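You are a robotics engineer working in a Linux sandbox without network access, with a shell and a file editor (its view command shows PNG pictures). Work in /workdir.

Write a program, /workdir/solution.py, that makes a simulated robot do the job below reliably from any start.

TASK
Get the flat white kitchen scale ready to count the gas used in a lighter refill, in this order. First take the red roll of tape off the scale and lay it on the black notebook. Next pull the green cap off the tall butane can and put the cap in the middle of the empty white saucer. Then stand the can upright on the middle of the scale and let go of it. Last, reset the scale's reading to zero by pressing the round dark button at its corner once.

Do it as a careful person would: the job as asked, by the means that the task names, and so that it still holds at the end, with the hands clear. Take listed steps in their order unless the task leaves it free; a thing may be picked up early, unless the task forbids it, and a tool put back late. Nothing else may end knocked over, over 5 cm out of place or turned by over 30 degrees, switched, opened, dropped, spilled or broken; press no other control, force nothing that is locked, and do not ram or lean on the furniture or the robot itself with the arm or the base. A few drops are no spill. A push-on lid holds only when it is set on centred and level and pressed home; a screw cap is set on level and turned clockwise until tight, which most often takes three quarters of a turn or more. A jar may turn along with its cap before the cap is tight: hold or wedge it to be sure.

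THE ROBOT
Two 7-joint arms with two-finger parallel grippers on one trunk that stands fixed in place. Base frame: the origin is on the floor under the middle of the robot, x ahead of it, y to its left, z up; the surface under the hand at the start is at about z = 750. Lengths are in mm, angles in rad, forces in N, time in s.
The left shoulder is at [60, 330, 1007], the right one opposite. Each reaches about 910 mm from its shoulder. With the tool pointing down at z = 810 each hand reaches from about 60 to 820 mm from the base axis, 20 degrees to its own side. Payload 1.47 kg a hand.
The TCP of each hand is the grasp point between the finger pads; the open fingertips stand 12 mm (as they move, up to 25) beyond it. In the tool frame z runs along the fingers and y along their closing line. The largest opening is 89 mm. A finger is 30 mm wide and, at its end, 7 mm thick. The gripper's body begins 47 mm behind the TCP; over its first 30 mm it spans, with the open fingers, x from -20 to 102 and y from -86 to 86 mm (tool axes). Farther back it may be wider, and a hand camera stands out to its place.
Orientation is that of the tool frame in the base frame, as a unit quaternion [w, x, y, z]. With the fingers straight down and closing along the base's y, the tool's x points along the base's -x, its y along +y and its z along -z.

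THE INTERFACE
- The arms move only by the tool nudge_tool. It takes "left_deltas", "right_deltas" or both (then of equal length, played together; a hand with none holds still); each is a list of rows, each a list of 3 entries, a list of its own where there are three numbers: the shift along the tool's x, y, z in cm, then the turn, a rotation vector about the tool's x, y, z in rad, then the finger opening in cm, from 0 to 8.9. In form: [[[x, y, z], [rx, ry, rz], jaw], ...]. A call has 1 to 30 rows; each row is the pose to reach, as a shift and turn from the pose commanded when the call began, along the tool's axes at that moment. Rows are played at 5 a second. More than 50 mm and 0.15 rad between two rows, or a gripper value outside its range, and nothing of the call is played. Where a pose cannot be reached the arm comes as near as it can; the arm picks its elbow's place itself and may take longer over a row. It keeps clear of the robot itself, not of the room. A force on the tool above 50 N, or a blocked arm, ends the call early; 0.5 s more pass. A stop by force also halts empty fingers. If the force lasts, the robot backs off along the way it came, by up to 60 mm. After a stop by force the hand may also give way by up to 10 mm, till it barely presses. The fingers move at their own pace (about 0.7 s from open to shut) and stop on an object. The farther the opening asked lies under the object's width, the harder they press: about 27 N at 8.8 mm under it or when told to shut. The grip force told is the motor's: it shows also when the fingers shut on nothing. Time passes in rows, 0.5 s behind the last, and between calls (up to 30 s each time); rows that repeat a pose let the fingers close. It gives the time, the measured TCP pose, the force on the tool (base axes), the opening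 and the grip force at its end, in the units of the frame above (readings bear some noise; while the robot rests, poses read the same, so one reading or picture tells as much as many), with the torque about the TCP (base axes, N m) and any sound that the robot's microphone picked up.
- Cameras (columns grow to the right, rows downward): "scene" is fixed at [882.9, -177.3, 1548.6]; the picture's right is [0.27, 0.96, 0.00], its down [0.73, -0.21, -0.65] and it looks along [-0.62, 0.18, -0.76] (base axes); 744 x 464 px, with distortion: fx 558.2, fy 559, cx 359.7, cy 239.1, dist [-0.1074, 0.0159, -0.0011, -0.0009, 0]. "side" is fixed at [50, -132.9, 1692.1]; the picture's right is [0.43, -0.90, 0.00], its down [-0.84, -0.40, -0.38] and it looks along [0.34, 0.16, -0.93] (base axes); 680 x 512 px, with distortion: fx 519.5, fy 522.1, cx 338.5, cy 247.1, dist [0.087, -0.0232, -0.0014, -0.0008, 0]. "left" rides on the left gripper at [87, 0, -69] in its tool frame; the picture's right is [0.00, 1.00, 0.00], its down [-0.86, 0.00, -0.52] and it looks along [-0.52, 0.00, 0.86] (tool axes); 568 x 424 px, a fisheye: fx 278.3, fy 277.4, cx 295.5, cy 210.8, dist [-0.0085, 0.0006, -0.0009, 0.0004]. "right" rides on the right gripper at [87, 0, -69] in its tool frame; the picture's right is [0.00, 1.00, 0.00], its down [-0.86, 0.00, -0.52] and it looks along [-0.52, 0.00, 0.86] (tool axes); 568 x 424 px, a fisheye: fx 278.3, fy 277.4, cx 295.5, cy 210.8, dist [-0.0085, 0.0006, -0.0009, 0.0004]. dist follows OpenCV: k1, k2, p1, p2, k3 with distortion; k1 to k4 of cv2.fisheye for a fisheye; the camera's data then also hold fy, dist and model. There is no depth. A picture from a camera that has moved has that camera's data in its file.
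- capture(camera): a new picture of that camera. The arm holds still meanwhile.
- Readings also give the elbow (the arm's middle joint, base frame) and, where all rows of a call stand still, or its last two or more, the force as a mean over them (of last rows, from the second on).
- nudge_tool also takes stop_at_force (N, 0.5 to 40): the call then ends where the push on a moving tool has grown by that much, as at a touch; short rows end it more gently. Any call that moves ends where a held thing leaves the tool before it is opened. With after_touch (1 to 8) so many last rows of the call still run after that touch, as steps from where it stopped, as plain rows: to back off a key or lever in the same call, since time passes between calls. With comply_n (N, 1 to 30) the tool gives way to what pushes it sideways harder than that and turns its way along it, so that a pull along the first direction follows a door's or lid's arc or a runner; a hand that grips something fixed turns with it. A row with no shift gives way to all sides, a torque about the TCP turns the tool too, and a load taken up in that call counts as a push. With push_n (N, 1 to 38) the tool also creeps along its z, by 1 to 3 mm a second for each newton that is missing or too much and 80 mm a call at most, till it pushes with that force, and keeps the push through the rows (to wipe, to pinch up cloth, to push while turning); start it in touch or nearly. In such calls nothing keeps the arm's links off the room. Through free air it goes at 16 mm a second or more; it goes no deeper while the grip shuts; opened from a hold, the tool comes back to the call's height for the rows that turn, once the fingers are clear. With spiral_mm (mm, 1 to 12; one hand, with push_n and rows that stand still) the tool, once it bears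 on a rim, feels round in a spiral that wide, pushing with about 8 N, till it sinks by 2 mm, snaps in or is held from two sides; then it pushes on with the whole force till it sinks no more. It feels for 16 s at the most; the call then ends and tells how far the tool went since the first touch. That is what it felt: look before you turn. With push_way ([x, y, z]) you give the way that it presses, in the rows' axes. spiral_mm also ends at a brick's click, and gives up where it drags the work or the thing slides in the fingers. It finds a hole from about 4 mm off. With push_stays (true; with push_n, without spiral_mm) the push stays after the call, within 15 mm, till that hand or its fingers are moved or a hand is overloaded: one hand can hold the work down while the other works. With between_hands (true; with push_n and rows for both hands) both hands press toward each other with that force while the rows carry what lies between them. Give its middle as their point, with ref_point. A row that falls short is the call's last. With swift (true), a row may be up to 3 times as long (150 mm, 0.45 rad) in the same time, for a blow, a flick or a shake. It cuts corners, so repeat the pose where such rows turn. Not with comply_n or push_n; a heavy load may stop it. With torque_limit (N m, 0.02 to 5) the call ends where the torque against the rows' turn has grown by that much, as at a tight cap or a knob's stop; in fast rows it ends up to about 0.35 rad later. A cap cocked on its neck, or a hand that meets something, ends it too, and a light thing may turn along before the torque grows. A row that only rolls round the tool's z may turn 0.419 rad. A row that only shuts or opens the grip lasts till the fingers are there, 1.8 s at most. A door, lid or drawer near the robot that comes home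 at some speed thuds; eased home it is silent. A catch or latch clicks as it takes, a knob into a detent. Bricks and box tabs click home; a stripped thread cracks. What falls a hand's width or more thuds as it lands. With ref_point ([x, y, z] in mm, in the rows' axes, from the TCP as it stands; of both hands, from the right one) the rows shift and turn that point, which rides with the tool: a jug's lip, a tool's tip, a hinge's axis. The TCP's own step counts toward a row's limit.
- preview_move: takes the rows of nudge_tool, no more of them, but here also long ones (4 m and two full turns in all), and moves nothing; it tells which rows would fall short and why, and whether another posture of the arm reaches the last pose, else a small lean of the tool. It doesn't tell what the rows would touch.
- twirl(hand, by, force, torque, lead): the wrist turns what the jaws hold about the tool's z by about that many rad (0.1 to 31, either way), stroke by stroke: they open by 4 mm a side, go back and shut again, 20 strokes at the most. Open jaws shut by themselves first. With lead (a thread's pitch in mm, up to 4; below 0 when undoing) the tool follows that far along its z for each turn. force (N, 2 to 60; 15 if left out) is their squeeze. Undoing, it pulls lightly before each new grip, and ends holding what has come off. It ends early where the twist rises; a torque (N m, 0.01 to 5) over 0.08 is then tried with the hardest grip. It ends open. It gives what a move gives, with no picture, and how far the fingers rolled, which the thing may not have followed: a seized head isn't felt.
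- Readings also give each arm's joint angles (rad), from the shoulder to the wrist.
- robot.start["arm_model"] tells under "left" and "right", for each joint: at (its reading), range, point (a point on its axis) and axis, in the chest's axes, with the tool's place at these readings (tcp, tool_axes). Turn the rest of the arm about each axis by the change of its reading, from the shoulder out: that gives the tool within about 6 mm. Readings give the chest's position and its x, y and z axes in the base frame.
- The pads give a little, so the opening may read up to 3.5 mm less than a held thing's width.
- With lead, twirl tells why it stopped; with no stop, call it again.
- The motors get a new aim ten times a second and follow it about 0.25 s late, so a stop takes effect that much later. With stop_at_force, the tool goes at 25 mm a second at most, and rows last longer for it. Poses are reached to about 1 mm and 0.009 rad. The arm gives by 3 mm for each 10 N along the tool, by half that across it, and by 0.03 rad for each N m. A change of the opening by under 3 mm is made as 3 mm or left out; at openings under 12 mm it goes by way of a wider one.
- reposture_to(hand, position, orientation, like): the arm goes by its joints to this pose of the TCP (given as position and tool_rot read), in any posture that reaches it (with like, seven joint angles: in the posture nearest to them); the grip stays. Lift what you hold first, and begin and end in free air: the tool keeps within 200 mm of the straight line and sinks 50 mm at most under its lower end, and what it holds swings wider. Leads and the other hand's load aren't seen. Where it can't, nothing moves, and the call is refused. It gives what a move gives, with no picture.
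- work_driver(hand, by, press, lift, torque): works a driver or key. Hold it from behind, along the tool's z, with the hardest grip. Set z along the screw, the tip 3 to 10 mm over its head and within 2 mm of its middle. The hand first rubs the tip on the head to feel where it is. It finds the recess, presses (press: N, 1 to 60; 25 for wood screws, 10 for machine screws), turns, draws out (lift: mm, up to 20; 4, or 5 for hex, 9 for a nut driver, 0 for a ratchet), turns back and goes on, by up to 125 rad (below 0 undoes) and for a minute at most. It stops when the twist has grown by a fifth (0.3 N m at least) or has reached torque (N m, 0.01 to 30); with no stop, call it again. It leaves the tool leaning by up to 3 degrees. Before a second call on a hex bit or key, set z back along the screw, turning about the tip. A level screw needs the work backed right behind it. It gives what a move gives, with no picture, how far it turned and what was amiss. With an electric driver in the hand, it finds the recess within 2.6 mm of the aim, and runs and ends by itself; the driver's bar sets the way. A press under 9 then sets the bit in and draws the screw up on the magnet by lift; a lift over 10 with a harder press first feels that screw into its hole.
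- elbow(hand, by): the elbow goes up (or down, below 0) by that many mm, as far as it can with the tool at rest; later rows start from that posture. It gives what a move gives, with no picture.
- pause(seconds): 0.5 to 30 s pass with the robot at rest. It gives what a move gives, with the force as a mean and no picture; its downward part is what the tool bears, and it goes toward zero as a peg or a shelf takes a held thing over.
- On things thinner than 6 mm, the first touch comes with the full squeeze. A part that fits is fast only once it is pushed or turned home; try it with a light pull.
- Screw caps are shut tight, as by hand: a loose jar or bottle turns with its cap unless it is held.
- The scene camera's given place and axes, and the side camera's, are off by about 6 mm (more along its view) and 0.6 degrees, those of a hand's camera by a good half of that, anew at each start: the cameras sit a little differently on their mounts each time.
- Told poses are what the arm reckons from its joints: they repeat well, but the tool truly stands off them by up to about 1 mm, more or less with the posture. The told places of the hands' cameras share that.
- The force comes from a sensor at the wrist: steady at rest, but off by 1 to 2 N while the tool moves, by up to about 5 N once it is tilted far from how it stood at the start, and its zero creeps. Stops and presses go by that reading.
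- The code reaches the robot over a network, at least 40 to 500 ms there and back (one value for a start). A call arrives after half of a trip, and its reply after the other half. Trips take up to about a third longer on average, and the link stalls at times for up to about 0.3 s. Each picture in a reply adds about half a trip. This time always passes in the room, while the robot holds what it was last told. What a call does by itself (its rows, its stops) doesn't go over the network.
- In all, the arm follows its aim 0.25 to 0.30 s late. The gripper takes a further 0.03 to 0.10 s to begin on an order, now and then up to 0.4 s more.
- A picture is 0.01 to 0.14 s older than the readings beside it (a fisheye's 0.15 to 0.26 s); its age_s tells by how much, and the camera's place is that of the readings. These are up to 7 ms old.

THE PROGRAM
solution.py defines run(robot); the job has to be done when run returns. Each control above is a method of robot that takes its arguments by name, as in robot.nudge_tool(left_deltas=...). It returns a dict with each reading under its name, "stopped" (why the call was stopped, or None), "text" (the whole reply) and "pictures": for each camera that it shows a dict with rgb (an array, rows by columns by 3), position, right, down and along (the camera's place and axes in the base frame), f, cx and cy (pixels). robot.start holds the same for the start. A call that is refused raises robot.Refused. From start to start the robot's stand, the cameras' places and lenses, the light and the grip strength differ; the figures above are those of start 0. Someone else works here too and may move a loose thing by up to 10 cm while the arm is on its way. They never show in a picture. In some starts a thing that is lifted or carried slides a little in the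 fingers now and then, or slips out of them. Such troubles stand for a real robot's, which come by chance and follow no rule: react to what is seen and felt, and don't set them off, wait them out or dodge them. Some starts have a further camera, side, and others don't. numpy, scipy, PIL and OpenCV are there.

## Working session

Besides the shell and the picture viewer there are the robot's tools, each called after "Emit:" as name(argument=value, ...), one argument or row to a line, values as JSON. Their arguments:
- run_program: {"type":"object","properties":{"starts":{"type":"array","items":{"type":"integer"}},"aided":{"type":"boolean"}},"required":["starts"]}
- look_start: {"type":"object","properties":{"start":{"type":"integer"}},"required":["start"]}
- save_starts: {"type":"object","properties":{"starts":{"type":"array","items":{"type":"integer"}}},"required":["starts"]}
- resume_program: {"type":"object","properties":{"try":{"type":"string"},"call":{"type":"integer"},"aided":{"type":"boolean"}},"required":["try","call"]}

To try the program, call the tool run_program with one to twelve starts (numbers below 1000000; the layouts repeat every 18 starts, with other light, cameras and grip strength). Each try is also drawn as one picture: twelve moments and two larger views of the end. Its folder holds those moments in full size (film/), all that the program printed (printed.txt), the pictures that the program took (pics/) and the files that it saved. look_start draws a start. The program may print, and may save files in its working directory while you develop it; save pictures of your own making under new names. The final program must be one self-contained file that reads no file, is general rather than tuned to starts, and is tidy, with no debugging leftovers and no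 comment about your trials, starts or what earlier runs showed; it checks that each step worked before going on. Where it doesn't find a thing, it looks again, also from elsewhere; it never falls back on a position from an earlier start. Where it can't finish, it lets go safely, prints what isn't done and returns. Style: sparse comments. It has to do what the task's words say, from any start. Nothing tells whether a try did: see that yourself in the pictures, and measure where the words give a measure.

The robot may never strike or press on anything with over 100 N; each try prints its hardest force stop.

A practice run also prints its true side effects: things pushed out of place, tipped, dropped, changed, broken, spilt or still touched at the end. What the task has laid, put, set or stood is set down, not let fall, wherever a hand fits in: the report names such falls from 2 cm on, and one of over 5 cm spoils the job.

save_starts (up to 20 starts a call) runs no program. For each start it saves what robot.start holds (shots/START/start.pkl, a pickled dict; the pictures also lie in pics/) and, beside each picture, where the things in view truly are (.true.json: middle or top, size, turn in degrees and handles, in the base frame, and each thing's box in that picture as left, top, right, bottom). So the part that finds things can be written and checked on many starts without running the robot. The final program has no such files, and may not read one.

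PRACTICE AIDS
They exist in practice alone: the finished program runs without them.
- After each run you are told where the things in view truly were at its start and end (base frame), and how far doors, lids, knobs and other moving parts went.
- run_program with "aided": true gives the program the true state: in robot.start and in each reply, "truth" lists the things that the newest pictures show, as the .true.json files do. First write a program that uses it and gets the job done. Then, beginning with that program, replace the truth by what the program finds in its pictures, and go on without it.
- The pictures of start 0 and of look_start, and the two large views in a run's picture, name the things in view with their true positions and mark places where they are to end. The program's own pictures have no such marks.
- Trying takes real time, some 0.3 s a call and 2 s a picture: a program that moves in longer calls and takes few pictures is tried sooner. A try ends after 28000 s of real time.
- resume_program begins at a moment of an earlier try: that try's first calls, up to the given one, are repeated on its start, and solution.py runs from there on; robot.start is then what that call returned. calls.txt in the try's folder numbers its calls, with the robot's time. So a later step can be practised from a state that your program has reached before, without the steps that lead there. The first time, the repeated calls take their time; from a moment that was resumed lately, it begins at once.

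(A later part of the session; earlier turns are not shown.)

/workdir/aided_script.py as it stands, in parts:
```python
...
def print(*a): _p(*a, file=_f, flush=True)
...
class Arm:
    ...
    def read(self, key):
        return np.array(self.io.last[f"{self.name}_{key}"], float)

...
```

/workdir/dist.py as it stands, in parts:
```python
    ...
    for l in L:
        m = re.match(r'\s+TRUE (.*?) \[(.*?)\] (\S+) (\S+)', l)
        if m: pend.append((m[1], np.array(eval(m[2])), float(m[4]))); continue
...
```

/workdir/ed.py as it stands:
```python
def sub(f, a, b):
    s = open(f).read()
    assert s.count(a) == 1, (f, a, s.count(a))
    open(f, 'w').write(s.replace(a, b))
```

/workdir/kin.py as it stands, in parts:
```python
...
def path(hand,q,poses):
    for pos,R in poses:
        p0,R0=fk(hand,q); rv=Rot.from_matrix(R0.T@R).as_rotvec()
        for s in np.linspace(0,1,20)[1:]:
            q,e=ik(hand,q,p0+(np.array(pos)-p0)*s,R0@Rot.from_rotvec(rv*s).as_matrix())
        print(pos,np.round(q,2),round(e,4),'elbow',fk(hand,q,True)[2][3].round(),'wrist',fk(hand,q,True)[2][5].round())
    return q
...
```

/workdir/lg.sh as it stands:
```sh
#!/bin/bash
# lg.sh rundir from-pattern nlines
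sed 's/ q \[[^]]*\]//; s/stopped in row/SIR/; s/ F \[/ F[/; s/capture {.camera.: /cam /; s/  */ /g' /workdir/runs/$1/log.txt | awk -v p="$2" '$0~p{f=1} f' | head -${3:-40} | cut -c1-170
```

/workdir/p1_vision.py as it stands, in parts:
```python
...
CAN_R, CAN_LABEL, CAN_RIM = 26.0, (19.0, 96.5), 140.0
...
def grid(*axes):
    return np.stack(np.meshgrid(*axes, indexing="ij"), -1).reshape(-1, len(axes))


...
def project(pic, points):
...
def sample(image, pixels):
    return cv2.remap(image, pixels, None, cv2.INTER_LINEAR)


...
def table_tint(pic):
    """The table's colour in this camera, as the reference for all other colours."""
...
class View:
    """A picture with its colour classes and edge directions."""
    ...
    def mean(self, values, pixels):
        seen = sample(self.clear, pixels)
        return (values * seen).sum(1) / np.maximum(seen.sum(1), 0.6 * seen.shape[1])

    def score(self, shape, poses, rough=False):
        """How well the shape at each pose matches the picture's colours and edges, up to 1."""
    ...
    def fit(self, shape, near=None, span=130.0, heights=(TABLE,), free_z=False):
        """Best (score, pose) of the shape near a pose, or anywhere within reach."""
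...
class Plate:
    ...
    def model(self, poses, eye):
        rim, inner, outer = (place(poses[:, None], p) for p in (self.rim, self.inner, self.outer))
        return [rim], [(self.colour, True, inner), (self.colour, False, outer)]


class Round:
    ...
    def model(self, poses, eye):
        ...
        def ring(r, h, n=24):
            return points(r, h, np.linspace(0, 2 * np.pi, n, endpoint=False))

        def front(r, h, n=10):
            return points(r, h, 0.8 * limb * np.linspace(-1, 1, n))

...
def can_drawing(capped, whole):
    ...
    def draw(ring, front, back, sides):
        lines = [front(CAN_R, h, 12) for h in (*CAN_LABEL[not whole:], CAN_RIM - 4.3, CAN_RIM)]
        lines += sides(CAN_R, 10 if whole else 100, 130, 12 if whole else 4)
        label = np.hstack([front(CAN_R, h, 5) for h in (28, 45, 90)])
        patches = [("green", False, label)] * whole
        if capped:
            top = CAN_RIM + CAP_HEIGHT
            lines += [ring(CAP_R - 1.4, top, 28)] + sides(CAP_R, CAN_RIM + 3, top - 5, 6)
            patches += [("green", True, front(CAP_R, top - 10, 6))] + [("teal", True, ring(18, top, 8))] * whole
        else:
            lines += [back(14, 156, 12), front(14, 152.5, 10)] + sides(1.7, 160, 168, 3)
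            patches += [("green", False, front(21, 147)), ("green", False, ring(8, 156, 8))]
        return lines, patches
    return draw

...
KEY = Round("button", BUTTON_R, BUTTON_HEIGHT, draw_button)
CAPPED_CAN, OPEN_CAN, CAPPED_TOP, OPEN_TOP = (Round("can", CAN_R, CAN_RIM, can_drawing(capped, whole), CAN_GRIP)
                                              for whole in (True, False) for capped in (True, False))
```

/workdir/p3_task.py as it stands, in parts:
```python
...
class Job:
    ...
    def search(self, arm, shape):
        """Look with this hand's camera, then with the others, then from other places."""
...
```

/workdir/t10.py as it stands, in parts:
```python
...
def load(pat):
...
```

```bash
cd /workdir && for s in 41 43 45; do echo "--- $s"; ./lg.sh 012_start$s "== stand_can" 60 | grep -v "cam '" | head -34; done
```

```text
--- 41
== stand_can
== search left scale
 fit scale 0.95 [403. 52. 750.] 0.4
== carry_can [421. 52.1 768. ]
 fit can 0.74 [615.5 61. 752.2] 
 TRUE butane can [617.0, 58.0, 855.0] -90.0 1 [777.0, 934.0]
#101 t=135.9 right 3 rows jaw 40 -> [616.3 62.3 876.7] F[ 0.7 0.2 -2.7] w 51.1 27.9 
 fit can 0.74 [615.7 60.5 779.4] 
 TRUE butane can [595.0, 57.0, 857.0] -89.0 1 [778.0, 935.0]
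#103 t=137.6 right 2 rows jaw 40 -> [594.9 61.4 878.2] F[ 0.6 -0.2 -2.1] w 51.1 28.0 
 fit can 0.73 [593.5 59.2 780.1] 
 TRUE butane can [574.0, 57.0, 857.0] -88.0 1 [778.0, 935.0]
#105 t=139.5 right 2 rows jaw 40 -> [573.3 61. 878.1] F[ 0.7 0.3 -2.6] w 51.1 27.7 
 fit can 0.73 [572.6 59.1 780.1] 
 TRUE butane can [551.0, 56.0, 857.0] -87.0 1 [778.0, 935.0]
#107 t=141.2 right 2 rows jaw 40 -> [550.5 59.7 878. ] F[ 0.8 0.3 -2.6] w 51.1 28.0 
 fit can 0.71 [550.3 57.7 780.7] 
 TRUE butane can [534.0, 72.0, 831.0] -66.0 10 [749.0, 914.0]
#109 t=144.5 right 2 rows jaw 40 -> [530.7 57.5 878.2] F[ 3.6 -0.2 -0.5] w 52.5 25.7 
 fit can 0.50 [530.9 85.8 758.5] 
 TRUE butane can [531.0, 74.0, 852.0] -66.0 9 [769.0, 935.0]
 TRUE kitchen scale [397.0, 50.0, 759.0] -90.0 0 [750.0, 768.0]
#111 t=146.5 right 3 rows jaw 40 -> [528.3 58.8 899.2] F[ 0.8 0.3 -2.7] w 52.1 24.9 
 fit can 0.48 [529.5 80.2 776.9] 
 TRUE butane can [510.0, 68.0, 852.0] -65.0 9 [769.0, 935.0]
#113 t=148.2 right 2 rows jaw 40 -> [507.3 53.5 899.4] F[ 0.5 0.2 -2.6] w 52.1 25.1 
 fit can 0.50 [508.3 74.4 776.6] 
 TRUE butane can [488.0, 63.0, 852.0] -64.0 9 [769.0, 935.0]
#115 t=149.9 right 2 rows jaw 40 -> [486.1 48. 899.1] F[ 0.3 0.6 -2.8] w 52.1 25.3 
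 fit can 0.51 [486.7 77.2 776.6] 
 TRUE butane can [467.0, 55.0, 852.0] -63.0 9 [770.0, 935.0]
#117 t=151.6 right 2 rows jaw 40 -> [465.6 39.8 899.1] F[ 0.7 0.4 -2.5] w 52.1 25.4 
 fit can 0.52 [465.5 68.5 777.8] 
 TRUE butane can [447.0, 47.0, 852.0] -62.0 10 [769.0, 934.0]
--- 43
== stand_can
== search left scale
 fit scale 0.95 [394.4 103. 750. ] -0.7
== carry_can [412.4 102.8 768. ]
 fit can 0.66 [619.2 109.4 749.5] 
 TRUE butane can [619.0, 108.0, 859.0] -90.0 1 [780.0, 938.0]
#88 t=102.6 right 4 rows jaw 40 -> [619. 109.5 880.1] F[ 0.4 -0.2 -1.9] w 51.7 27.6 
 fit can 0.69 [618.8 108.9 780.3] 
 TRUE butane can [597.0, 108.0, 859.0] -90.0 1 [780.0, 938.0]
#90 t=104.0 right 2 rows jaw 40 -> [597. 109.1 880.4] F[ 0.6 -0.3 -1.8] w 51.7 27.8 
 fit can 0.68 [596.8 108.3 780.3] 
 TRUE butane can [599.0, 210.0, 777.0] -4.0 90 [747.0, 807.0]
#92 t=106.3 right 2 rows jaw 40 -> [575.2 108.1 880.6] F[ 0.7 -0.3 -0.1] w 39.6 0.0 
 fit can 0.42 [590.9 94.3 791.1] 
== search left scale
 fit scale 0.94 [396.4 102. 750. ] -0.4
== let_go
#95 t=108.0 right 1 rows jaw 89 -> [575.2 108.1 880.6] F[ 0.6 -0.3 -0.1] w 88.4 0.0 
#96 t=109.4 right 3 rows jaw 89 -> [566.6 8.5 895.3] F[ 0.6 -0.3 -0.4] w 88.4 0.0 
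#97 t=111.4 right 3 rows jaw 89 -> [564.2 -41.9 985.5] F[ 0.4 -0.4 -0.2] w 88.4 0.0 
== search left scale
 fit scale 0.95 [396.4 102. 750. ] -0.3
== search right can
 fit can 0.39 [642.1 187.4 744.9] 
 fit can 0.39 [643.1 195.4 750. ] 
 fit can 0.43 [650.2 488.9 778.3] 
 fit can 0.32 [678.8 486.5 750. ] 
 fit can 0.33 [709.9 229.1 786.2] 
 fit can 0.26 [732.9 209.7 750. ] 
 fit can 0.45 [212.3 17.3 744.4] 
 fit can 0.44 [217.7 30.1 750. ] 
 fit can 0.39 [490.1 197.6 791.1] 
 fit can 0.38 [476.7 173. 750. ] 
 fit can 0.46 [ 370.4 -501.8 739.7] 
--- 45
== stand_can
== search left scale
 fit scale 0.94 [401. -2. 750.] 
== carry_can [419. -2. 768.]
 fit can 0.65 [618.3 8.7 751.2] 
 TRUE butane can [618.0, 8.0, 857.0] -90.0 1 [779.0, 936.0]
#77 t=112.0 right 3 rows jaw 40 -> [618.5 10.1 878.7] F[2.1 1.5 0.1] w 51.5 28.2 
 fit can 0.68 [618.2 8.8 779.1] 
 TRUE butane can [596.0, 7.0, 858.0] -89.0 1 [779.0, 936.0]
#79 t=113.7 right 2 rows jaw 40 -> [596.5 9.1 879.4] F[2. 1.4 0. ] w 51.5 28.0 
 fit can 0.70 [596.7 7.5 779.6] 
 TRUE butane can [574.0, 6.0, 858.0] -88.0 1 [779.0, 936.0]
#81 t=115.5 right 2 rows jaw 40 -> [574.8 7.9 879.2] F[1.9 1.3 0.2] w 51.5 27.7 
 fit can 0.67 [574.3 6.4 779.9] 
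 TRUE butane can [552.0, 5.0, 857.0] -87.0 1 [779.0, 936.0]
#83 t=117.2 right 2 rows jaw 40 -> [552.6 6.5 878.7] F[ 2. 1.1 -0.1] w 51.5 27.8 
 fit can 0.67 [552.8 5.1 779.1] 
 TRUE butane can [530.0, 3.0, 857.0] -86.0 1 [779.0, 936.0]
#85 t=119.1 right 2 rows jaw 40 -> [531. 5.3 878.6] F[ 1.8 1.3 -0.1] w 51.5 27.6 
 fit can 0.69 [530.4 3.9 778.8] 
 TRUE butane can [508.0, 2.0, 857.0] -85.0 1 [779.0, 936.0]
#87 t=120.7 right 2 rows jaw 40 -> [508.3 4.3 878.8] F[2.3 1.2 0. ] w 51.5 27.9 
 fit can 0.68 [508. 2.5 778.9] 
 TRUE butane can [487.0, 3.0, 846.0] -87.0 0 [768.0, 924.0]
#89 t=124.6 right 2 rows jaw 40 -> [486.8 2.7 878.9] F[1.8 1.2 1.9] w 51.1 28.2 
 fit can 0.67 [487.3 4.5 768.8] 
 TRUE butane can [487.0, 3.0, 856.0] -87.0 0 [778.0, 934.0]
#91 t=126.3 right 2 rows jaw 40 -> [486.7 3.2 889.4] F[2.1 1.4 0. ] w 51.1 27.7 
 fit can 0.67 [487.1 4.9 779. ] 
 TRUE butane can [465.0, 1.0, 857.0] -86.0 0 [778.0, 935.0]
#93 t=128.1 right 2 rows jaw 40 -> [465.2 0.7 889.5] F[1.9 1.6 0.1] w 51.1 27.6 
 fit can 0.67 [465.7 2.4 778.5] 
 TRUE butane can [443.0, -1.0, 857.0] -85.0 0 [778.0, 935.0]
#95 t=129.8 right 2 rows jaw 40 -> [443.3 -1.2 889.6] F[ 2.1 1.4 -0.1] w 51.1 27.7 
```

```bash
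cd /workdir && ./lg.sh 010_start30 "== stand_can" 60 | grep -v "cam '" | head -34; echo; ./lg.sh 010_start19 "#9 t=" 12;  ./lg.sh 010_start19 "#37 t=" 16
```

```text
== stand_can
 fit scale 0.95 [398. 102.4 750. ] 0.3
== carry_can [416. 102.5 768. ]
 fit can 0.70 [620. 106.9 751.5] 
 TRUE butane can [619.0, 108.0, 857.0] -90.0 1 [778.0, 935.0]
#57 t=75.7 right 3 rows jaw 40 -> [619.5 109.5 877.4] F[-0.6 1. -1.3] w 51.2 27.6 
 fit can 0.70 [619.8 106.9 779.3] 
 TRUE butane can [598.0, 118.0, 828.0] -87.0 0 [750.0, 906.0]
#59 t=77.0 right 2 rows jaw 40 -> [597.3 108.6 878.9] F[-0.3 0.8 2.1] w 51.6 20.4 
 fit can 0.73 [599.1 117.8 750.8] 
#61 t=78.5 right 1 rows jaw 89 -> [597.7 109.3 877.3] F[-0.7 1.2 0.7] w 88.8 0.1 
#62 t=80.3 right 1 rows jaw 89 {'stop_at_force': 5} -> [599.3 118.2 850.9] F[-0.4 1.1 0.9] w 88.8 0.0 
#63 t=81.5 right 1 rows jaw 40 -> [599.1 117.6 851.2] F[-0.4 0.6 1.4] w 51.2 27.9 
 fit can 0.71 [600. 117.4 751.5] 
 TRUE butane can [599.0, 118.0, 857.0] -87.0 0 [778.0, 935.0]
#65 t=83.0 right 3 rows jaw 40 -> [598.7 117.7 879.5] F[-0.4 1.2 -1.3] w 51.2 27.9 
 fit can 0.70 [600. 118. 780.] 
 TRUE butane can [577.0, 115.0, 858.0] -85.0 0 [780.0, 936.0]
#67 t=84.3 right 2 rows jaw 40 -> [577.2 115.5 880.7] F[ 0.3 1.2 -0.8] w 51.2 27.6 
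 fit can 0.71 [578.6 114.9 780.5] 
 TRUE butane can [555.0, 114.0, 857.0] -84.0 0 [779.0, 935.0]
#69 t=85.6 right 2 rows jaw 40 -> [555. 114. 879.8] F[-0.8 1.3 -0.8] w 51.2 27.6 
 fit can 0.70 [555.8 113.6 780.7] 
 TRUE butane can [533.0, 113.0, 857.0] -83.0 0 [779.0, 935.0]
#71 t=86.9 right 2 rows jaw 40 -> [533.1 112.3 880.2] F[-0.3 1.3 -0.8] w 51.2 27.7 
 fit can 0.72 [533.9 112.5 780.5] 
 TRUE butane can [511.0, 110.0, 857.0] -82.0 1 [779.0, 936.0]
#73 t=88.2 right 2 rows jaw 40 -> [511.5 110.6 880.3] F[-0.3 1. -0.8] w 51.2 28.2 
 fit can 0.68 [512.5 110.8 780.9] 
 TRUE butane can [489.0, 109.0, 857.0] -80.0 0 [779.0, 935.0]
#75 t=89.5 right 2 rows jaw 40 -> [489.7 108.9 880.1] F[-0.8 1.1 -0.5] w 51.2 27.9 
 fit can 0.69 [490.4 108.4 780.8] 
 TRUE butane can [467.0, 106.0, 857.0] -79.0 0 [779.0, 935.0]
#77 t=90.8 right 2 rows jaw 40 -> [467.5 106.3 880.1] F[-0.4 1.3 -1. ] w 51.2 28.0 

#9 t=17.8 right 1 rows jaw 50 -> [417.1 99.1 791.9] F[0. 0.3 0.5] w 62.0 27.4 
 TRUE insulating tape [418.0, 99.0, 788.0] -90.0 1 [778.0, 798.0]
#10 t=18.8 right 2 rows jaw 50 -> [416.7 99.3 802.4] F[ 0.3 -0.2 -0.3] w 62.0 28.1 
== put_down right tape 23.0 notebook
 free_heading 158.05190798377794
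 TRUE insulating tape [379.0, -198.0, 772.0] -102.0 0 [763.0, 782.0]
#11 t=22.1 right 13 rows jaw 50 -> [ 377.7 -203.1 804. ] F[-0.2 0.1 0. ] w 60.1 1.5 
#12 cam 'right'}
 fit notebook 0.73 [ 378.6 -202. 750. ] -0.1
#13 cam 'right'}
 fit tape 0.77 [ 378.6 -198.1 762.6] 
 free_heading 158.05190798377794
#37 t=52.4 left 1 rows jaw 40 -> [618.2 108.8 918.7] F[0. 0.1 0.4] w 52.8 28.2 
 TRUE can cap [618.0, 105.0, 935.0] -90.0 1 [915.0, 955.0]
#38 t=54.2 left 6 rows jaw 40 -> [618.2 107.7 942.6] F[ 0. 0. -0.3] w 52.8 26.9 HEARD: pop
 TRUE can cap [617.0, 107.0, 961.0] -90.0 1 [941.0, 981.0]
#39 t=55.7 left 3 rows jaw 40 -> [617.1 109.1 968.5] F[0. 0.2 0.1] w 52.8 27.4 
#40 cam 'right'}
 fit can 0.74 [617.8 108.8 750.5] 
 TRUE can cap [558.0, 175.0, 865.0] -74.0 2 [845.0, 886.0]
#41 t=57.5 left 4 rows jaw 40 -> [558.5 176.6 968.4] F[0. 0.1 0.2] w 51.6 0.1 
== put_down left cap 28.0 saucer
 free_heading 83.04903274248487
 TRUE can cap [556.0, 281.0, 777.0] 73.0 91 [740.0, 814.0]
#42 t=58.1 left 12 rows jaw 40 -> [555.6 180.9 965. ] F[0. 0.2 0.3] w 40.0 0.2 SIR 1 (left hand): the held thing left the tool; the commanded pose is now the measured one
== let_go
#43 t=59.4 left 1 rows jaw 89 -> [555.4 180.8 965.1] F[-0.1 0.1 0.3] w 88.8 0.0 
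#44 t=60.4 left 2 rows jaw 89 -> [ 555.4 181.1 1024.9] F[ 0. 0.1 -0.1] w 88.8 0.1 
```

```bash
cd /workdir && for d in runs/010_start* runs/012_start4[15]; do echo -n "$(basename $d): "; awk '/== stand_can/{exit} /fit can/{printf "%s ", $3}' $d/log.txt; echo -n " | "; awk '/== stand_can/{f=1} f&&/fit can/{printf "%s ", $3}' $d/log.txt | cut -c1-200; done; grep -n "== stand_can" -A200 runs/010_start20/log.txt | grep -v "^.*TRUE" | tail -42 | cut -c1-150 | head -30
```

```text
010_start19: 0.67 0.66 0.22 0.22 0.22 0.22 0.15 0.15 0.18 0.15 0.68 0.68 0.73 0.70 0.60 0.57 0.65 0.65 0.71 0.75 0.74  | 010_start20: 0.64 0.64 0.14 0.11 0.16 0.17 0.22 0.22 0.22 0.22 0.59 0.56 0.71 0.70 0.55 0.50 0.57 0.51 0.71 0.74 0.68  | 0.66 0.66 0.70 0.65 0.65 0.67 0.70 0.70 0.71 0.70 0.72 0.69 0.60 0.60 
010_start21: 0.39 0.39 0.67 0.67 0.11 0.09 0.23 0.22 0.44 0.32 0.43 0.32 0.62 0.62 0.72 0.71 0.56 0.50 0.55 0.55 0.70 0.71 0.72  | 0.69 0.71 0.69 0.66 0.67 0.69 0.71 0.68 0.67 0.72 0.69 0.61 0.61 
010_start22: 0.60 0.60 0.16 0.15 0.20 0.19 0.24 0.22 0.24 0.22 0.65 0.64 0.71 0.70 0.54 0.54 0.55 0.52 0.66 0.67 0.72  | 0.72 0.74 0.75 0.70 0.72 0.73 0.70 0.70 0.68 0.74 0.73 0.60 0.60 
010_start23: 0.21 0.19 0.24 0.23 0.66 0.65 0.14 0.12 0.19 0.19 0.26 0.24 0.25 0.24 0.66 0.65 0.71 0.71 0.58 0.55 0.67 0.57 0.71 0.70 0.68  | 0.65 0.70 0.70 0.63 0.67 0.65 0.66 0.65 0.68 0.69 0.72 0.70 0.60 0.60 
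010_start24: 0.67 0.66 0.10 0.08 0.25 0.24 0.27 0.24 0.27 0.24 0.68 0.67 0.73 0.73 0.55 0.54 0.54 0.52 0.70 0.66 0.71  | 0.66 0.68 0.71 0.68 0.69 0.67 0.67 0.69 0.68 0.67 0.71 0.69 0.61 0.61 
010_start25: 0.20 0.20 0.29 0.29 0.67 0.65 0.19 0.19 0.21 0.19 0.17 0.15 0.22 0.22 0.68 0.66 0.73 0.73 0.58 0.55 0.64 0.57 0.71 0.67 0.71  | 0.69 0.74 0.73 0.70 0.68 0.71 0.71 0.68 0.67 0.72 0.72 0.71 0.62 0.62 
010_start26: 0.29 0.29 0.65 0.65 0.14 0.12 0.19 0.19 0.25 0.24 0.25 0.24 0.65 0.64 0.73 0.72 0.61 0.57 0.63 0.58 0.68 0.67 0.67  | 0.65 0.67 0.65 0.70 0.65 0.66 0.70 0.69 0.66 0.70 0.73 0.62 0.62 
010_start27: 0.68 0.67 0.09 0.09 0.21 0.21 0.39 0.32 0.38 0.32 0.63 0.63 0.74 0.74 0.57 0.54 0.59 0.54 0.73 0.73 0.72  | 0.70 0.71 0.70 0.67 0.67 0.69 0.69 0.68 0.65 0.71 0.72 0.72 0.59 0.59 
010_start28: 0.25 0.21 0.67 0.66 0.17 0.14 0.20 0.19 0.16 0.13 0.20 0.12 0.70 0.66 0.73 0.71 0.55 0.53 0.60 0.59 0.72 0.71 0.69  | 0.71 0.72 0.72 0.70 0.71 0.72 0.68 0.69 0.70 0.72 0.72 0.71 0.61 0.61 
010_start29: 0.20 0.19 0.33 0.32 0.46 0.46 0.48 0.46 0.17 0.17 0.33 0.33 0.46 0.46 0.47 0.46 0.65 0.65 0.13 0.12 0.20 0.20 0.15 0.13 0.16 0.15 0.21 0.21 0.22 0.21 0.46 0.45 0.74 0.73 0.57 0.55 0.60 0.55 0.67 0.67 0.73  | 0.76 0.71 0.67 0.70 0.72 0.68 0.69 0.68 0.69 0.70 0.70 0.69 0.61 0.61 
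010_start30: 0.25 0.22 0.26 0.25 0.59 0.59 0.16 0.16 0.20 0.18 0.15 0.11 0.17 0.15 0.60 0.60 0.75 0.75 0.57 0.53 0.56 0.53 0.68 0.68 0.72  | 0.70 0.70 0.73 0.71 0.70 0.71 0.70 0.72 0.68 0.69 0.69 0.72 0.73 0.73 0.61 0.61 
012_start41: 0.53 0.53 0.11 0.09 0.22 0.22 0.17 0.11 0.16 0.15 0.21 0.21 0.21 0.20 0.58 0.58 0.73 0.73 0.52 0.51 0.56 0.49 0.72 0.72 0.74 0.46 0.38 0.74  | 0.74 0.74 0.73 0.73 0.71 0.50 0.48 0.50 0.51 0.52 0.51 0.54 0.55 0.55 0.54 0.55 0.54 0.52 0.55 0.53 0.62 0.62 0.62 0.62 0.62 0.62 0.64 0.61 0.67 0.59 0.72 0.72 0.70 0.69 0.61 0.60 
012_start45: 0.33 0.33 0.68 0.68 0.09 0.08 0.12 0.11 0.16 0.15 0.19 0.19 0.66 0.66 0.73 0.73 0.57 0.56 0.65 0.58 0.72 0.71 0.37 0.69 0.69  | 0.65 0.68 0.70 0.67 0.67 0.69 0.68 0.67 0.67 0.67 0.74 0.72 0.73 0.62 0.62 
193-#88 t=98.5 right 3 rows jaw 89  -> [419.6 -97.7 973.6] F [-0.2  0.2 -0.1] w 88.4 0.1 q [ 0.1  0.  -0.2  2.5  1.5  1.5 -2.5]  
194-#89 capture {'camera': 'left'}
195-     fit scale 0.86 [398.4  48.6 750. ] 
196-#90 capture {'camera': 'right'}
197-     fit can 0.60 [415.7  49.5 770.3] 
198-     fit can 0.60 [415.7  51.9 768. ] 
199-== recheck
200-#91 t=102.6 right 13 rows jaw 89  -> [ 420.4  -98.3 1029.8] F [ 0.   0.1 -0.4] w 88.4 0.0 q [ 0.2 -0.2  0.4  2.   0.1  1.3 -1.1]  
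201-== move_tape 25
202-#92 capture {'camera': 'right'}
203-     fit notebook 0.81 [ 376.8 -251.   750. ] 
204-#93 capture {'camera': 'right'}
205-     fit tape 0.76 [ 376.6 -252.8  762.1] 
206-     fit tape 0.76 [ 376.8 -252.2  763. ] 
207-== move_cap 18
208-#94 capture {'camera': 'left'}
209-     fit saucer 0.94 [409.  298.4 750. ] 
210-#95 capture {'camera': 'left'}
211-     fit cap 0.73 [409.3 297.2 747.8] 
212-     fit cap 0.68 [409.7 300.2 756. ] 
213-#96 t=104.9 left 2 rows jaw 89  -> [ 416.3  328.9 1009.9] F [-0.1  0.   0.4] w 88.8 0.0 q [ 0.3 -0.4 -0.3  2.3 -0.1  1.2  1.7]  
214-== tare
215-#97 t=106.4 right 1 rows jaw 0  -> [ 420.1  -98.  1030.1] F [0.  0.2 0. ] w 0.0 22.6 q [ 0.2 -0.2  0.4  2.   0.1  1.3 -1.1]  
216-== aim_at_button
217-     free_heading 162.08666140163382
218-#98 t=109.2 right 11 rows jaw 0  -> [311.7  -6.5 964.6] F [ 0.   0.2 -0.2] w 0.0 22.4 q [ 0.4 -0.2  0.5  2.3  0.1  1.1 -2. ]  
219-#99 capture {'camera': 'right'}
220-     fit scale 0.81 [398.   48.2 750. ] -0.4
221-     fit button 0.85 [311.6  -5.6 768. ] 
222-     free_heading 162.08666140163382
```

```bash
cd /workdir && ls runs/012_start42/pics | head -8; ls runs/012_start42/pics | wc -l; cat runs/012_start42/pics/$(ls runs/012_start42/pics | grep json | sed -n 20p); echo; cat t10.py | head -40; cat vt.py | head -30
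```

```text
000_left.json
000_left.png
000_right.json
000_right.png
000_scene.json
000_scene.png
000_side.json
000_side.png
160
{"position": [564.3, -192.9, 1043.5], "right": [0.9712, -0.2381, 0.0007], "down": [-0.1431, -0.586, -0.7976], "along": [0.1904, 0.7745, -0.6032], "f": 278.3, "cx": 295.5, "cy": 210.8, "fy": 277.4, "dist": [-0.0085, 0.0006, -0.0009, 0.0004], "model": "fisheye", "age_s": 0.206}
import pickle, sys, glob, time, numpy as np
from multiprocessing import Pool
exec(open('p1_vision.py').read()); exec(open('p2_move.py').read()); exec(open('p3_task.py').read())
np.set_printoptions(suppress=True, precision=0, linewidth=200)
def mkview(d):
    if d['mount'] is None: return View(d['pic'], d['tint'])
    a = Arm.__new__(Arm); a.name, a.readings, a.mount, a.tint = d['cam'], d['readings'], d['mount'], d['tint']
    return a.view(d['pic'])
def load(pat):
    out = []
    for f in sorted(glob.glob(pat)):
        D = pickle.load(open(f, 'rb')); groups = []
        for i, d in enumerate(D):
            d['id'] = f.split('/')[1][4:].replace('start', '') + ':' + str(i)
            if (d['tag'] == 'far' and d['cam'] == 'right') or d['tag'] in ('held', 'saucer'): groups.append([])
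            groups[-1].append(d)
        for g in groups:
            seen = [d['cap'] for d in g if d['seen']]
            for d in g: d['cap'] = d['cap'] if d['seen'] else seen[0] if seen else None
            out += [d for d in g if d['cap'] and d['tag'] != 'held' and d['cap']['centre'][2] < 800]
    return out
def one(d):
    job = Job.__new__(Job); job.seen = d["things"]; v = mkview(d); c = np.array(d['cap']['centre']); lying = 45 < d['cap']['tilt'] < 135
    true = LYING_CAP if lying else CAP; r = []
    for shape in (true, CAP if lying else LYING_CAP):
        t = time.time()
        near = np.array([*c[:2] + ([30, -40] if d['tag'] == 'far' else [4, -3]), 750, 0])
        s, p = job.match(v, shape, near); e = p[:3] + UP * shape.height - c
        r.append(f"{s:.2f} {e} " + (f"{(np.degrees(p[3]) - d['cap']['yaw']) % 180 - 90:.0f}" if lying and shape is true else '') + f' {time.time() - t:.1f}s')
    return f"{d['id']} {d['cam']} {d['tag']} {'L' if lying else 'S' if d['cap']['tilt'] < 45 else 'U'} | " + ' | '.join(r)
if __name__ == '__main__':
    for l in Pool(2).map(one, load(sys.argv[1])): print(l)
import pickle,sys,time,numpy as np,cv2
from PIL import Image
exec(open('p1_vision.py').read())
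np.set_printoptions(suppress=True,linewidth=200,precision=2)
def mkview(pic,cam,state,tint,extra=()):
    hid=[]
    if cam in('left','right'):
        R=Rotation.from_quat(np.roll(state[cam+'_tool_rot'],-1)).as_matrix()
        hid=[s@R.T+state[cam+'_position'] for s in hand_solids(state[cam+'_grip_width'])+list(extra)]
    return View(pic,tint,hid)
def draw(v,items):
    im=v.pic['rgb'].copy(); im[v.clear==0]=im[v.clear==0]//2+np.array([60,0,60],np.uint8)
    for sh,pose in items:
        for l in sh.model(pose[None],v.eye)[0]:
            for u in project(v.pic,l)[0]: cv2.circle(im,(int(round(u[0]*4)),int(round(u[1]*4))),4,(255,255,0),-1,cv2.LINE_AA,2)
    return im
def mont(ims,n=4,w=480,fn='v/a.png'):
    ims=[cv2.resize(i,(w,w*424//568),interpolation=cv2.INTER_AREA) for i in ims]
    while len(ims)%n: ims.append(ims[0]*0)
    Image.fromarray(np.vstack([np.hstack(ims[i:i+n]) for i in range(0,len(ims),n)])).save(fn)
def tp(T,n):
    t=T[n]; return np.r_[t['centre'][:2],t['foot_top_z'][0]]
```

```bash
cd /workdir && cat > ld.py <<'E'
import json, glob, os, numpy as np
from PIL import Image
def pic(run, n):
    f = glob.glob(f'runs/{run}/pics/{n}*.png')[0]
    p = json.load(open(f[:-4] + '.json')); p = {k: np.array(v) if isinstance(v, list) else v for k, v in p.items()}
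    p['rgb'] = np.array(Image.open(f).convert('RGB')); p['cam'] = f[:-4].split('_')[-1]; return p
def numbers(run):
    """call number -> picture prefix"""
    calls = [int(l.split()[0][1:]) for l in open(f'runs/{run}/log.txt') if l.startswith('#') and 'capture' in l]
    files = sorted(os.path.basename(f)[:-4] for f in glob.glob(f'runs/{run}/pics/*.png') if not os.path.basename(f).startswith('000'))
    return dict(zip(calls, files))
def view(g, run, call):
    p = pic(run, numbers(run)[call]); return g['View'](p, g['table_tint'](pic(run, '000_' + p['cam'])))
E
ls runs/012_start42/pics | grep png | sed -n '5,12p;60,64p' | tr '\n' ' '
python - <<'E'
import re
from ld import *
src = open('p1_vision.py').read()
new = src.replace('''            patches += [("green", False, front(21, 147)), ("green", False, ring(8, 156, 8))]
''', '''            patches += [("green", False, front(21, 147)), ("green", False, ring(8, 156, 8))]
            patches += [("green", True, np.hstack([front(CAN_R, h, 5) for h in (110, 125)]))] * whole
''')
np.set_printoptions(suppress=True, precision=0)
for s in (src, new):
    g = {}; exec(s, g); print()
    for run, call in [('012_start42', c) for c in (93, 98, 108, 118, 121, 125)] + [('010_start20', 90), ('010_start20', 89), ('010_start20', 94)]:
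        v = view(g, run, call)
        sc, p = v.fit(g['OPEN_CAN'], None, heights=(752, 766), free_z=True)
        print(run, call, numbers(run)[call], '%.2f' % sc, p)
E
```

```text
004_right.png 005_right.png 007_right.png 010_right.png 020_right.png 021_right.png 024_right.png 026_right.png 147_right.png 148_right.png 149_left.png 150_scene.png 151_side.png 
012_start42 93 115_side 0.51 [ 366. -285.  720.    0.]
012_start42 98 121_left 0.57 [608. 243. 735.   0.]
012_start42 108 132_left 0.61 [609. 243. 726.   0.]
012_start42 118 143_left 0.47 [ 214. -229.  756.    0.]
012_start42 121 147_right 0.51 [710. 290. 741.   0.]
012_start42 125 151_side 0.53 [ 366. -283.  724.    0.]
010_start20 90 105_right 0.60 [416.  46. 771.   0.]
010_start20 89 104_left 0.59 [417.  49. 774.   0.]
010_start20 94 110_left 0.59 [417.  49. 775.   0.]

012_start42 93 115_side 0.32 [ 679. -453.  759.    0.]
012_start42 98 121_left 0.30 [337. 253. 729.   0.]
012_start42 108 132_left 0.30 [337. 252. 728.   0.]
012_start42 118 143_left 0.35 [420.  14. 781.   0.]
012_start42 121 147_right 0.39 [ 571. -198.  749.    0.]
012_start42 125 151_side 0.29 [308.  46. 734.   0.]
010_start20 90 105_right 0.57 [416.  45. 771.   0.]
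010_start20 89 104_left 0.55 [417.  47. 773.   0.]
010_start20 94 110_left 0.55 [417.  46. 772.   0.]
```

```bash
cd /workdir && python - <<'E'
from ed import sub
sub('p1_vision.py', '''            patches += [("green", False, front(21, 147)), ("green", False, ring(8, 156, 8))]
''', '''            patches += [("green", False, front(21, 147)), ("green", False, ring(8, 156, 8))]
            patches += [("green", True, np.hstack([front(CAN_R, h, 5) for h in (110, 125)]))] * whole
''')
E
cat > t11.py <<'E'
from ld import *
import cv2, sys
g = {}; exec(open('p1_vision.py').read(), g); globals().update({k: v for k, v in g.items() if not k.startswith('__')})
np.set_printoptions(suppress=True, precision=2, linewidth=200)
ims = []
def show(run, call, shape, near):
    v = view(g, run, call); sc, p = v.fit(shape, np.array(near, float), 20, heights=(near[2],), free_z=True)
    lines, patches = shape.model(p[None], v.eye); e = []
    for l in lines:
        px = project(v.pic, l); st = np.gradient(px, axis=1); t = 2 * np.arctan2(st[..., 1], st[..., 0]); ed = sample(v.edges[0], px)
        e.append((ed[..., 0] * np.cos(t) + ed[..., 1] * np.sin(t)).mean())
    c = [(lambda s: s if w else 1 - s)(sample(v.colour[n], project(v.pic, pts)).mean()) for n, w, pts in patches]
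    print(run, call, '%.2f' % sc, p, 'edges', np.array(e), 'col', np.array(c))
    mid = project(v.pic, (p[:3] + [0, 0, 90])[None, None])[0, 0]; allp = np.vstack([project(v.pic, l)[0] for l in lines]); r = int(np.abs(allp - mid).max() + 12)
    k = 200 / r; M = np.array([[k, 0, 200 - k * mid[0]], [0, k, 200 - k * mid[1]]]); im = cv2.warpAffine(v.pic['rgb'], M, (400, 400), flags=cv2.INTER_CUBIC)
    for u in allp: cv2.circle(im, tuple(int(x) for x in M @ [*u, 1]), 1, (255, 255, 0), -1)
    for n, w, pts in patches:
        for u in project(v.pic, pts)[0]: cv2.circle(im, tuple(int(x) for x in M @ [*u, 1]), 2, (0, 255, 0) if w else (255, 0, 0), -1)
    ims.append(im)
if __name__ == '__main__':
    for c in (90, 89, 94): show('010_start20', c, OPEN_CAN, [416, 49, 768, 0])
    n = [c for c, f in numbers('012_start42').items() if 37 < c < 45]
    for c in n[:3]: show('012_start42', c, CAPPED_CAN, [619, 8, 750, 0])
    Image.fromarray(np.vstack([np.hstack(ims[:3]), np.hstack(ims[3:6])])).save('v/a.png')
E
python t11.py
```

```text
010_start20 90 0.57 [415.57  44.99 771.34   0.  ] edges [0.48 0.69 0.39 0.52 0.41 0.37 0.02 0.41 0.71 0.63] col [1.   1.   1.   0.83]
010_start20 89 0.55 [416.88  46.6  773.05   0.  ] edges [0.54 0.62 0.32 0.53 0.4  0.32 0.01 0.43 0.59 0.57] col [1.   1.   1.   0.76]
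010_start20 94 0.55 [417.12  46.32 772.61   0.  ] edges [0.55 0.6  0.33 0.56 0.4  0.32 0.   0.39 0.65 0.6 ] col [1.  1.  1.  0.8]
012_start42 38 0.73 [618.94   1.61 750.77   0.  ] edges [0.54 0.71 0.59 0.53 0.57 0.71 0.68 0.78 0.55] col [0.98 0.95 1.  ]
012_start42 40 0.55 [619.78   2.97 747.31   0.  ] edges [ 0.74  0.09 -0.12  0.66  0.54  0.67  0.24  0.41  0.74] col [1.   0.98 0.87]
012_start42 42 0.52 [619.83   2.65 747.35   0.  ] edges [ 0.68  0.1  -0.11  0.69  0.47  0.34  0.23  0.33  0.66] col [1.   1.   0.93]
```

View /workdir/v/a.png

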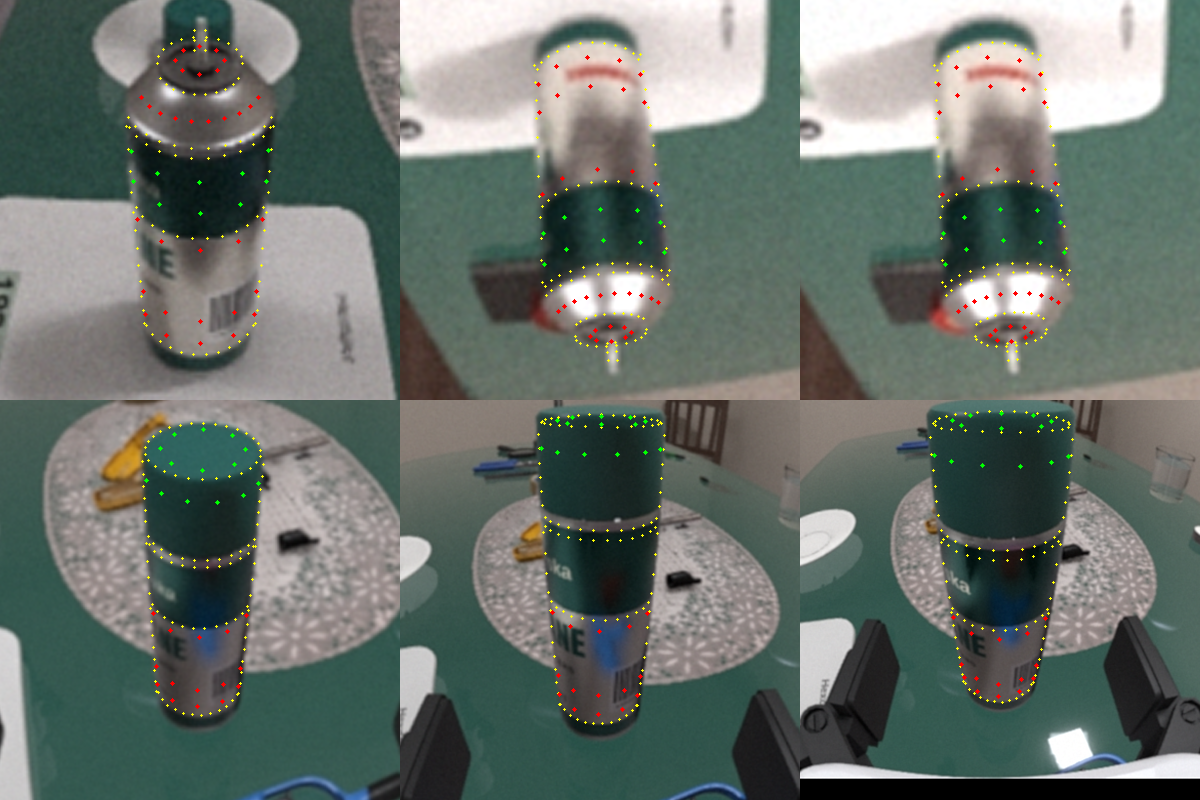

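```bash
cd /workdir && cat > t12.py <<'E'
from ld import *
import cv2, sys, re
g = {}; exec(open('p1_vision.py').read() + open('p2_move.py').read(), g); globals().update({k: v for k, v in g.items() if not k.startswith('__')})
np.set_printoptions(suppress=True, precision=1, linewidth=200)
def mount(run):
    L = open(f'runs/{run}/log.txt').read().split('\n')
    fs = [np.array(re.search(r'\[(.*?)\]', l)[1].split(), float) for l in L if 'fit fingers' in l][:2]
    out = {}
    for cam, f in zip(('left', 'right'), fs):
        p = pic(run, '000_' + cam); C = np.array([p['right'], p['down'], p['along']]).T
        Ct = np.array([[0, 1, 0], [-0.857, 0, -0.515], [-0.515, 0, 0.857]]).T
        R = C @ Ct.T; tcp = p['position'] - R @ [87, 0, -69]
        out[cam] = (tcp - f) @ C
    return out
def cview(run, call):
    p = pic(run, numbers(run)[call]); C = np.array([p['right'], p['down'], p['along']]).T
    p['position'] = p['position'] + C @ mount(run)[p['cam']]
    return View(p, table_tint(pic(run, '000_' + p['cam'])))
def profile(v, c, r=26.0):
    hs = np.arange(0, 190, 0.5); s = v.eye[:2] - c[:2]; a = np.arctan2(s[1], s[0]) + np.linspace(-0.8, 0.8, 21)
    P = np.stack(np.broadcast_arrays(c[0] + r * np.cos(a), c[1] + r * np.sin(a), c[2] + hs[:, None]), -1)
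    im = np.log(sample(v.pic['rgb'], project(v.pic, P)).astype(float) + 8)
    d = np.linalg.norm(np.median(np.gradient(cv2.GaussianBlur(im, (0, 0), 1), axis=0), axis=1), axis=-1)
    pk = [i for i in range(1, len(d) - 1) if d[i] > d[i - 1] and d[i] >= d[i + 1] and d[i] > 0.05]
    return ' '.join(f'{hs[i]:.1f}({d[i]*100:.0f})' for i in pk)
if __name__ == '__main__':
  for s in (20, 21, 22, 23, 25, 27):
    run = f'010_start{s}'; Y = [0, 100, 50][s % 3]
    L = open(f'runs/{run}/log.txt').read(); L = L[L.index('== grasp_can'):]
    calls = [int(x) for x in re.findall(r"#(\d+) capture {'camera': 'right'}", L)]
    print(run, mount(run)['right'])
    for c in calls[1:5]:
        v = cview(run, c); print('  ', c, v.eye, profile(v, np.array([619, 8 + Y, 750.])))
E
python t12.py
```

```text
010_start20 [ 0.7 -0.2  3.5]
   30 [ 585.3 -131.5 1041.5] 6.5(5) 18.0(6) 19.0(6) 97.5(16) 135.0(18) 136.0(18) 141.0(22) 180.0(13)
   32 [590.  -92.9 941.3] 5.0(16) 16.5(18) 96.0(35) 135.0(47) 140.0(39) 179.0(27) 182.5(10)
   34 [601.6 -44.1 942.2] 22.0(7) 98.0(27) 136.5(45) 141.5(35) 180.0(24) 184.5(10)
   36 [609.1   6.2 941.8] 136.5(13) 141.0(9) 180.5(16) 187.5(6)
010_start21 [2.1 0.2 0. ]
   28 [ 571.4 -179.  1043.7] 6.5(10) 17.5(14) 96.5(23) 135.0(24) 141.0(26) 180.0(13)
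   30 [ 584.  -147.2  943. ] 7.0(20) 18.5(24) 61.5(8) 97.5(39) 136.5(45) 141.0(34) 180.5(26) 183.5(9)
   32 [594.5 -97.5 943.3] 7.0(10) 18.5(15) 96.5(29) 136.0(46) 141.0(31) 181.0(20) 185.0(9)
   34 [606.8 -50.3 943.1] 135.0(8) 137.0(7) 139.5(6) 180.0(15) 187.5(9)
010_start22 [ 0.7  5.5 -1. ]
   30 [ 586.8 -108.3 1039.7] 11.0(11) 21.0(14) 99.5(19) 136.5(21) 142.5(22) 180.0(12)
   32 [595.3 -51.1 939.5] 7.0(12) 8.0(12) 19.0(16) 97.5(35) 137.0(44) 141.5(36) 181.5(25) 184.0(9)
   34 [605.2  -1.3 939.7] 7.5(9) 19.0(12) 96.5(35) 136.0(51) 140.5(37) 181.0(22) 184.0(10)
   36 [609.7  47.4 940.2] 97.0(12) 135.5(32) 138.5(6) 140.5(18) 181.0(19) 186.0(7)
010_start23 [ 1.4  2.1 -8.3]
   28 [ 576.8 -155.7 1046.1] 8.0(10) 18.0(13) 97.5(20) 135.0(22) 141.5(22) 180.0(13)
   30 [ 590.5 -104.2  946.4] 7.0(16) 18.0(21) 61.5(6) 97.0(35) 136.0(42) 141.0(33) 179.5(24) 184.0(9)
   32 [600.2 -54.4 947. ] 7.5(9) 19.5(12) 97.0(32) 136.0(45) 140.5(32) 180.5(21) 185.0(8) 186.0(9)
   34 [609.3  -7.3 949.1] 95.5(9) 134.0(27) 139.0(13) 180.0(16)
010_start25 [ 0.2  1.2 -2.7]
   25 [ 588.8  -96.7 1044.7] 7.0(10) 18.0(12) 97.0(21) 135.0(23) 140.5(24) 180.0(13)
   27 [598.8 -53.  943.2] 5.5(17) 17.5(24) 61.0(6) 97.0(39) 136.5(45) 141.0(36) 180.5(26) 184.5(10)
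   29 [605.4  -3.3 944.5] 1.5(7) 14.0(10) 94.0(27) 134.5(45) 138.5(29) 139.5(32) 180.0(23) 185.5(11)
   31 [614.6  43.1 943.9] 90.5(13) 131.5(29) 137.0(17) 180.5(18) 188.0(11)
010_start27 [4.1 1.7 1. ]
   25 [ 583.5 -179.4 1041.7] 7.0(8) 17.0(11) 97.0(19) 134.5(20) 140.5(23) 180.0(14)
   27 [ 586.9 -145.6  941.8] 6.0(15) 17.5(20) 60.5(5) 96.5(35) 135.0(40) 140.0(33) 179.5(24) 183.0(8)
   29 [598.9 -96.6 941.1] 6.5(7) 18.5(10) 96.5(32) 135.5(46) 140.0(32) 180.0(24) 184.0(10)
   31 [610.8 -48.8 942.3] 94.5(7) 133.5(17) 138.5(9) 180.0(18) 187.0(8)
```

```bash
cd /workdir && cat > t13.py <<'E'
from t12 import *
np.set_printoptions(suppress=True, precision=2, linewidth=200)
def parts(v, shape, p):
    lines, patches = shape.model(p[None], v.eye); e = []
    for l in lines:
        px = project(v.pic, l); st = np.gradient(px, axis=1); t = 2 * np.arctan2(st[..., 1], st[..., 0]); ed = sample(v.edges[0], px)
        e.append((ed[..., 0] * np.cos(t) + ed[..., 1] * np.sin(t)).mean())
    c = [(lambda s: s if w else 1 - s)(sample(v.colour[n], project(v.pic, pts)).mean()) for n, w, pts in patches]
    return np.array(e), np.array(c)
for s in (20, 21, 22, 23):
    run = f'010_start{s}'; Y = [0, 100, 50][s % 3]
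    L = open(f'runs/{run}/log.txt').read(); L = L[L.index('== grasp_can'):]
    calls = [int(x) for x in re.findall(r"#(\d+) capture {'camera': 'right'}", L)]
    for c in calls[2:4]:
        v = cview(run, c); t = np.array([619, 8 + Y, 750., 0])
        poses = t + grid(np.arange(-3, 3.1, .5), np.arange(-6, 6.1, .5), np.arange(-4, 4.1, .5), [0]); sc = np.concatenate([v.score(CAPPED_CAN, poses[i:i+3000]) for i in range(0, len(poses), 3000)])
        p = poses[sc.argmax()]
        print(run, c, '%.2f' % sc.max(), p - t, *parts(v, CAPPED_CAN, p), '| fit', *v.fit(CAPPED_CAN, t, heights=(752, 766), free_z=True))
E
python t13.py
```

```text
010_start20 32 0.50 [-1.   1.5 -1.5  0. ] [0.52 0.75 0.57 0.58 0.58 0.61 0.49 0.4  0.72] [0.99 0.94 0.2 ] | fit 0.55335647 [618.5   61.29 744.25   0.  ]
010_start20 34 0.57 [-1.  2.  0.  0.] [0.61 0.62 0.7  0.66 0.61 0.78 0.59 0.72 0.73] [0.93 1.   0.26] | fit 0.57559866 [617.74  59.79 749.99   0.  ]
010_start21 30 0.53 [-0.5  2.5 -4.   0. ] [ 0.64  0.07 -0.14  0.59  0.59  0.45  0.25  0.62  0.62] [0.99 1.   0.88] | fit 0.554865 [619.02  11.92 745.04   0.  ]
010_start21 32 0.55 [-1.   0.   0.5  0. ] [0.65 0.71 0.68 0.62 0.53 0.7  0.51 0.41 0.42] [0.99 0.97 0.33] | fit 0.553575 [617.76   8.16 750.55   0.  ]
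010_start22 32 0.54 [1.5 1.5 0.  0. ] [0.51 0.76 0.48 0.46 0.57 0.53 0.38 0.51 0.6 ] [0.99 0.96 0.5 ] | fit 0.5424738 [620.68 110.55 748.1    0.  ]
010_start22 34 0.55 [-0.5 -1.   1.   0. ] [0.65 0.73 0.72 0.7  0.57 0.59 0.49 0.77 0.5 ] [0.95 1.   0.25] | fit 0.55263853 [618.65 107.51 750.78   0.  ]
010_start23 30 0.58 [ 0.5  1.5 -0.5  0. ] [0.51 0.77 0.64 0.69 0.56 0.62 0.5  0.57 0.69] [1.   0.97 0.4 ] | fit 0.58066756 [619.42  59.1  749.5    0.  ]
010_start23 32 0.66 [0.5 0.5 0.  0. ] [0.71 0.7  0.7  0.71 0.61 0.8  0.55 0.62 0.57] [1.   1.   0.57] | fit 0.6719225 [619.21  58.24 750.08   0.  ]
```

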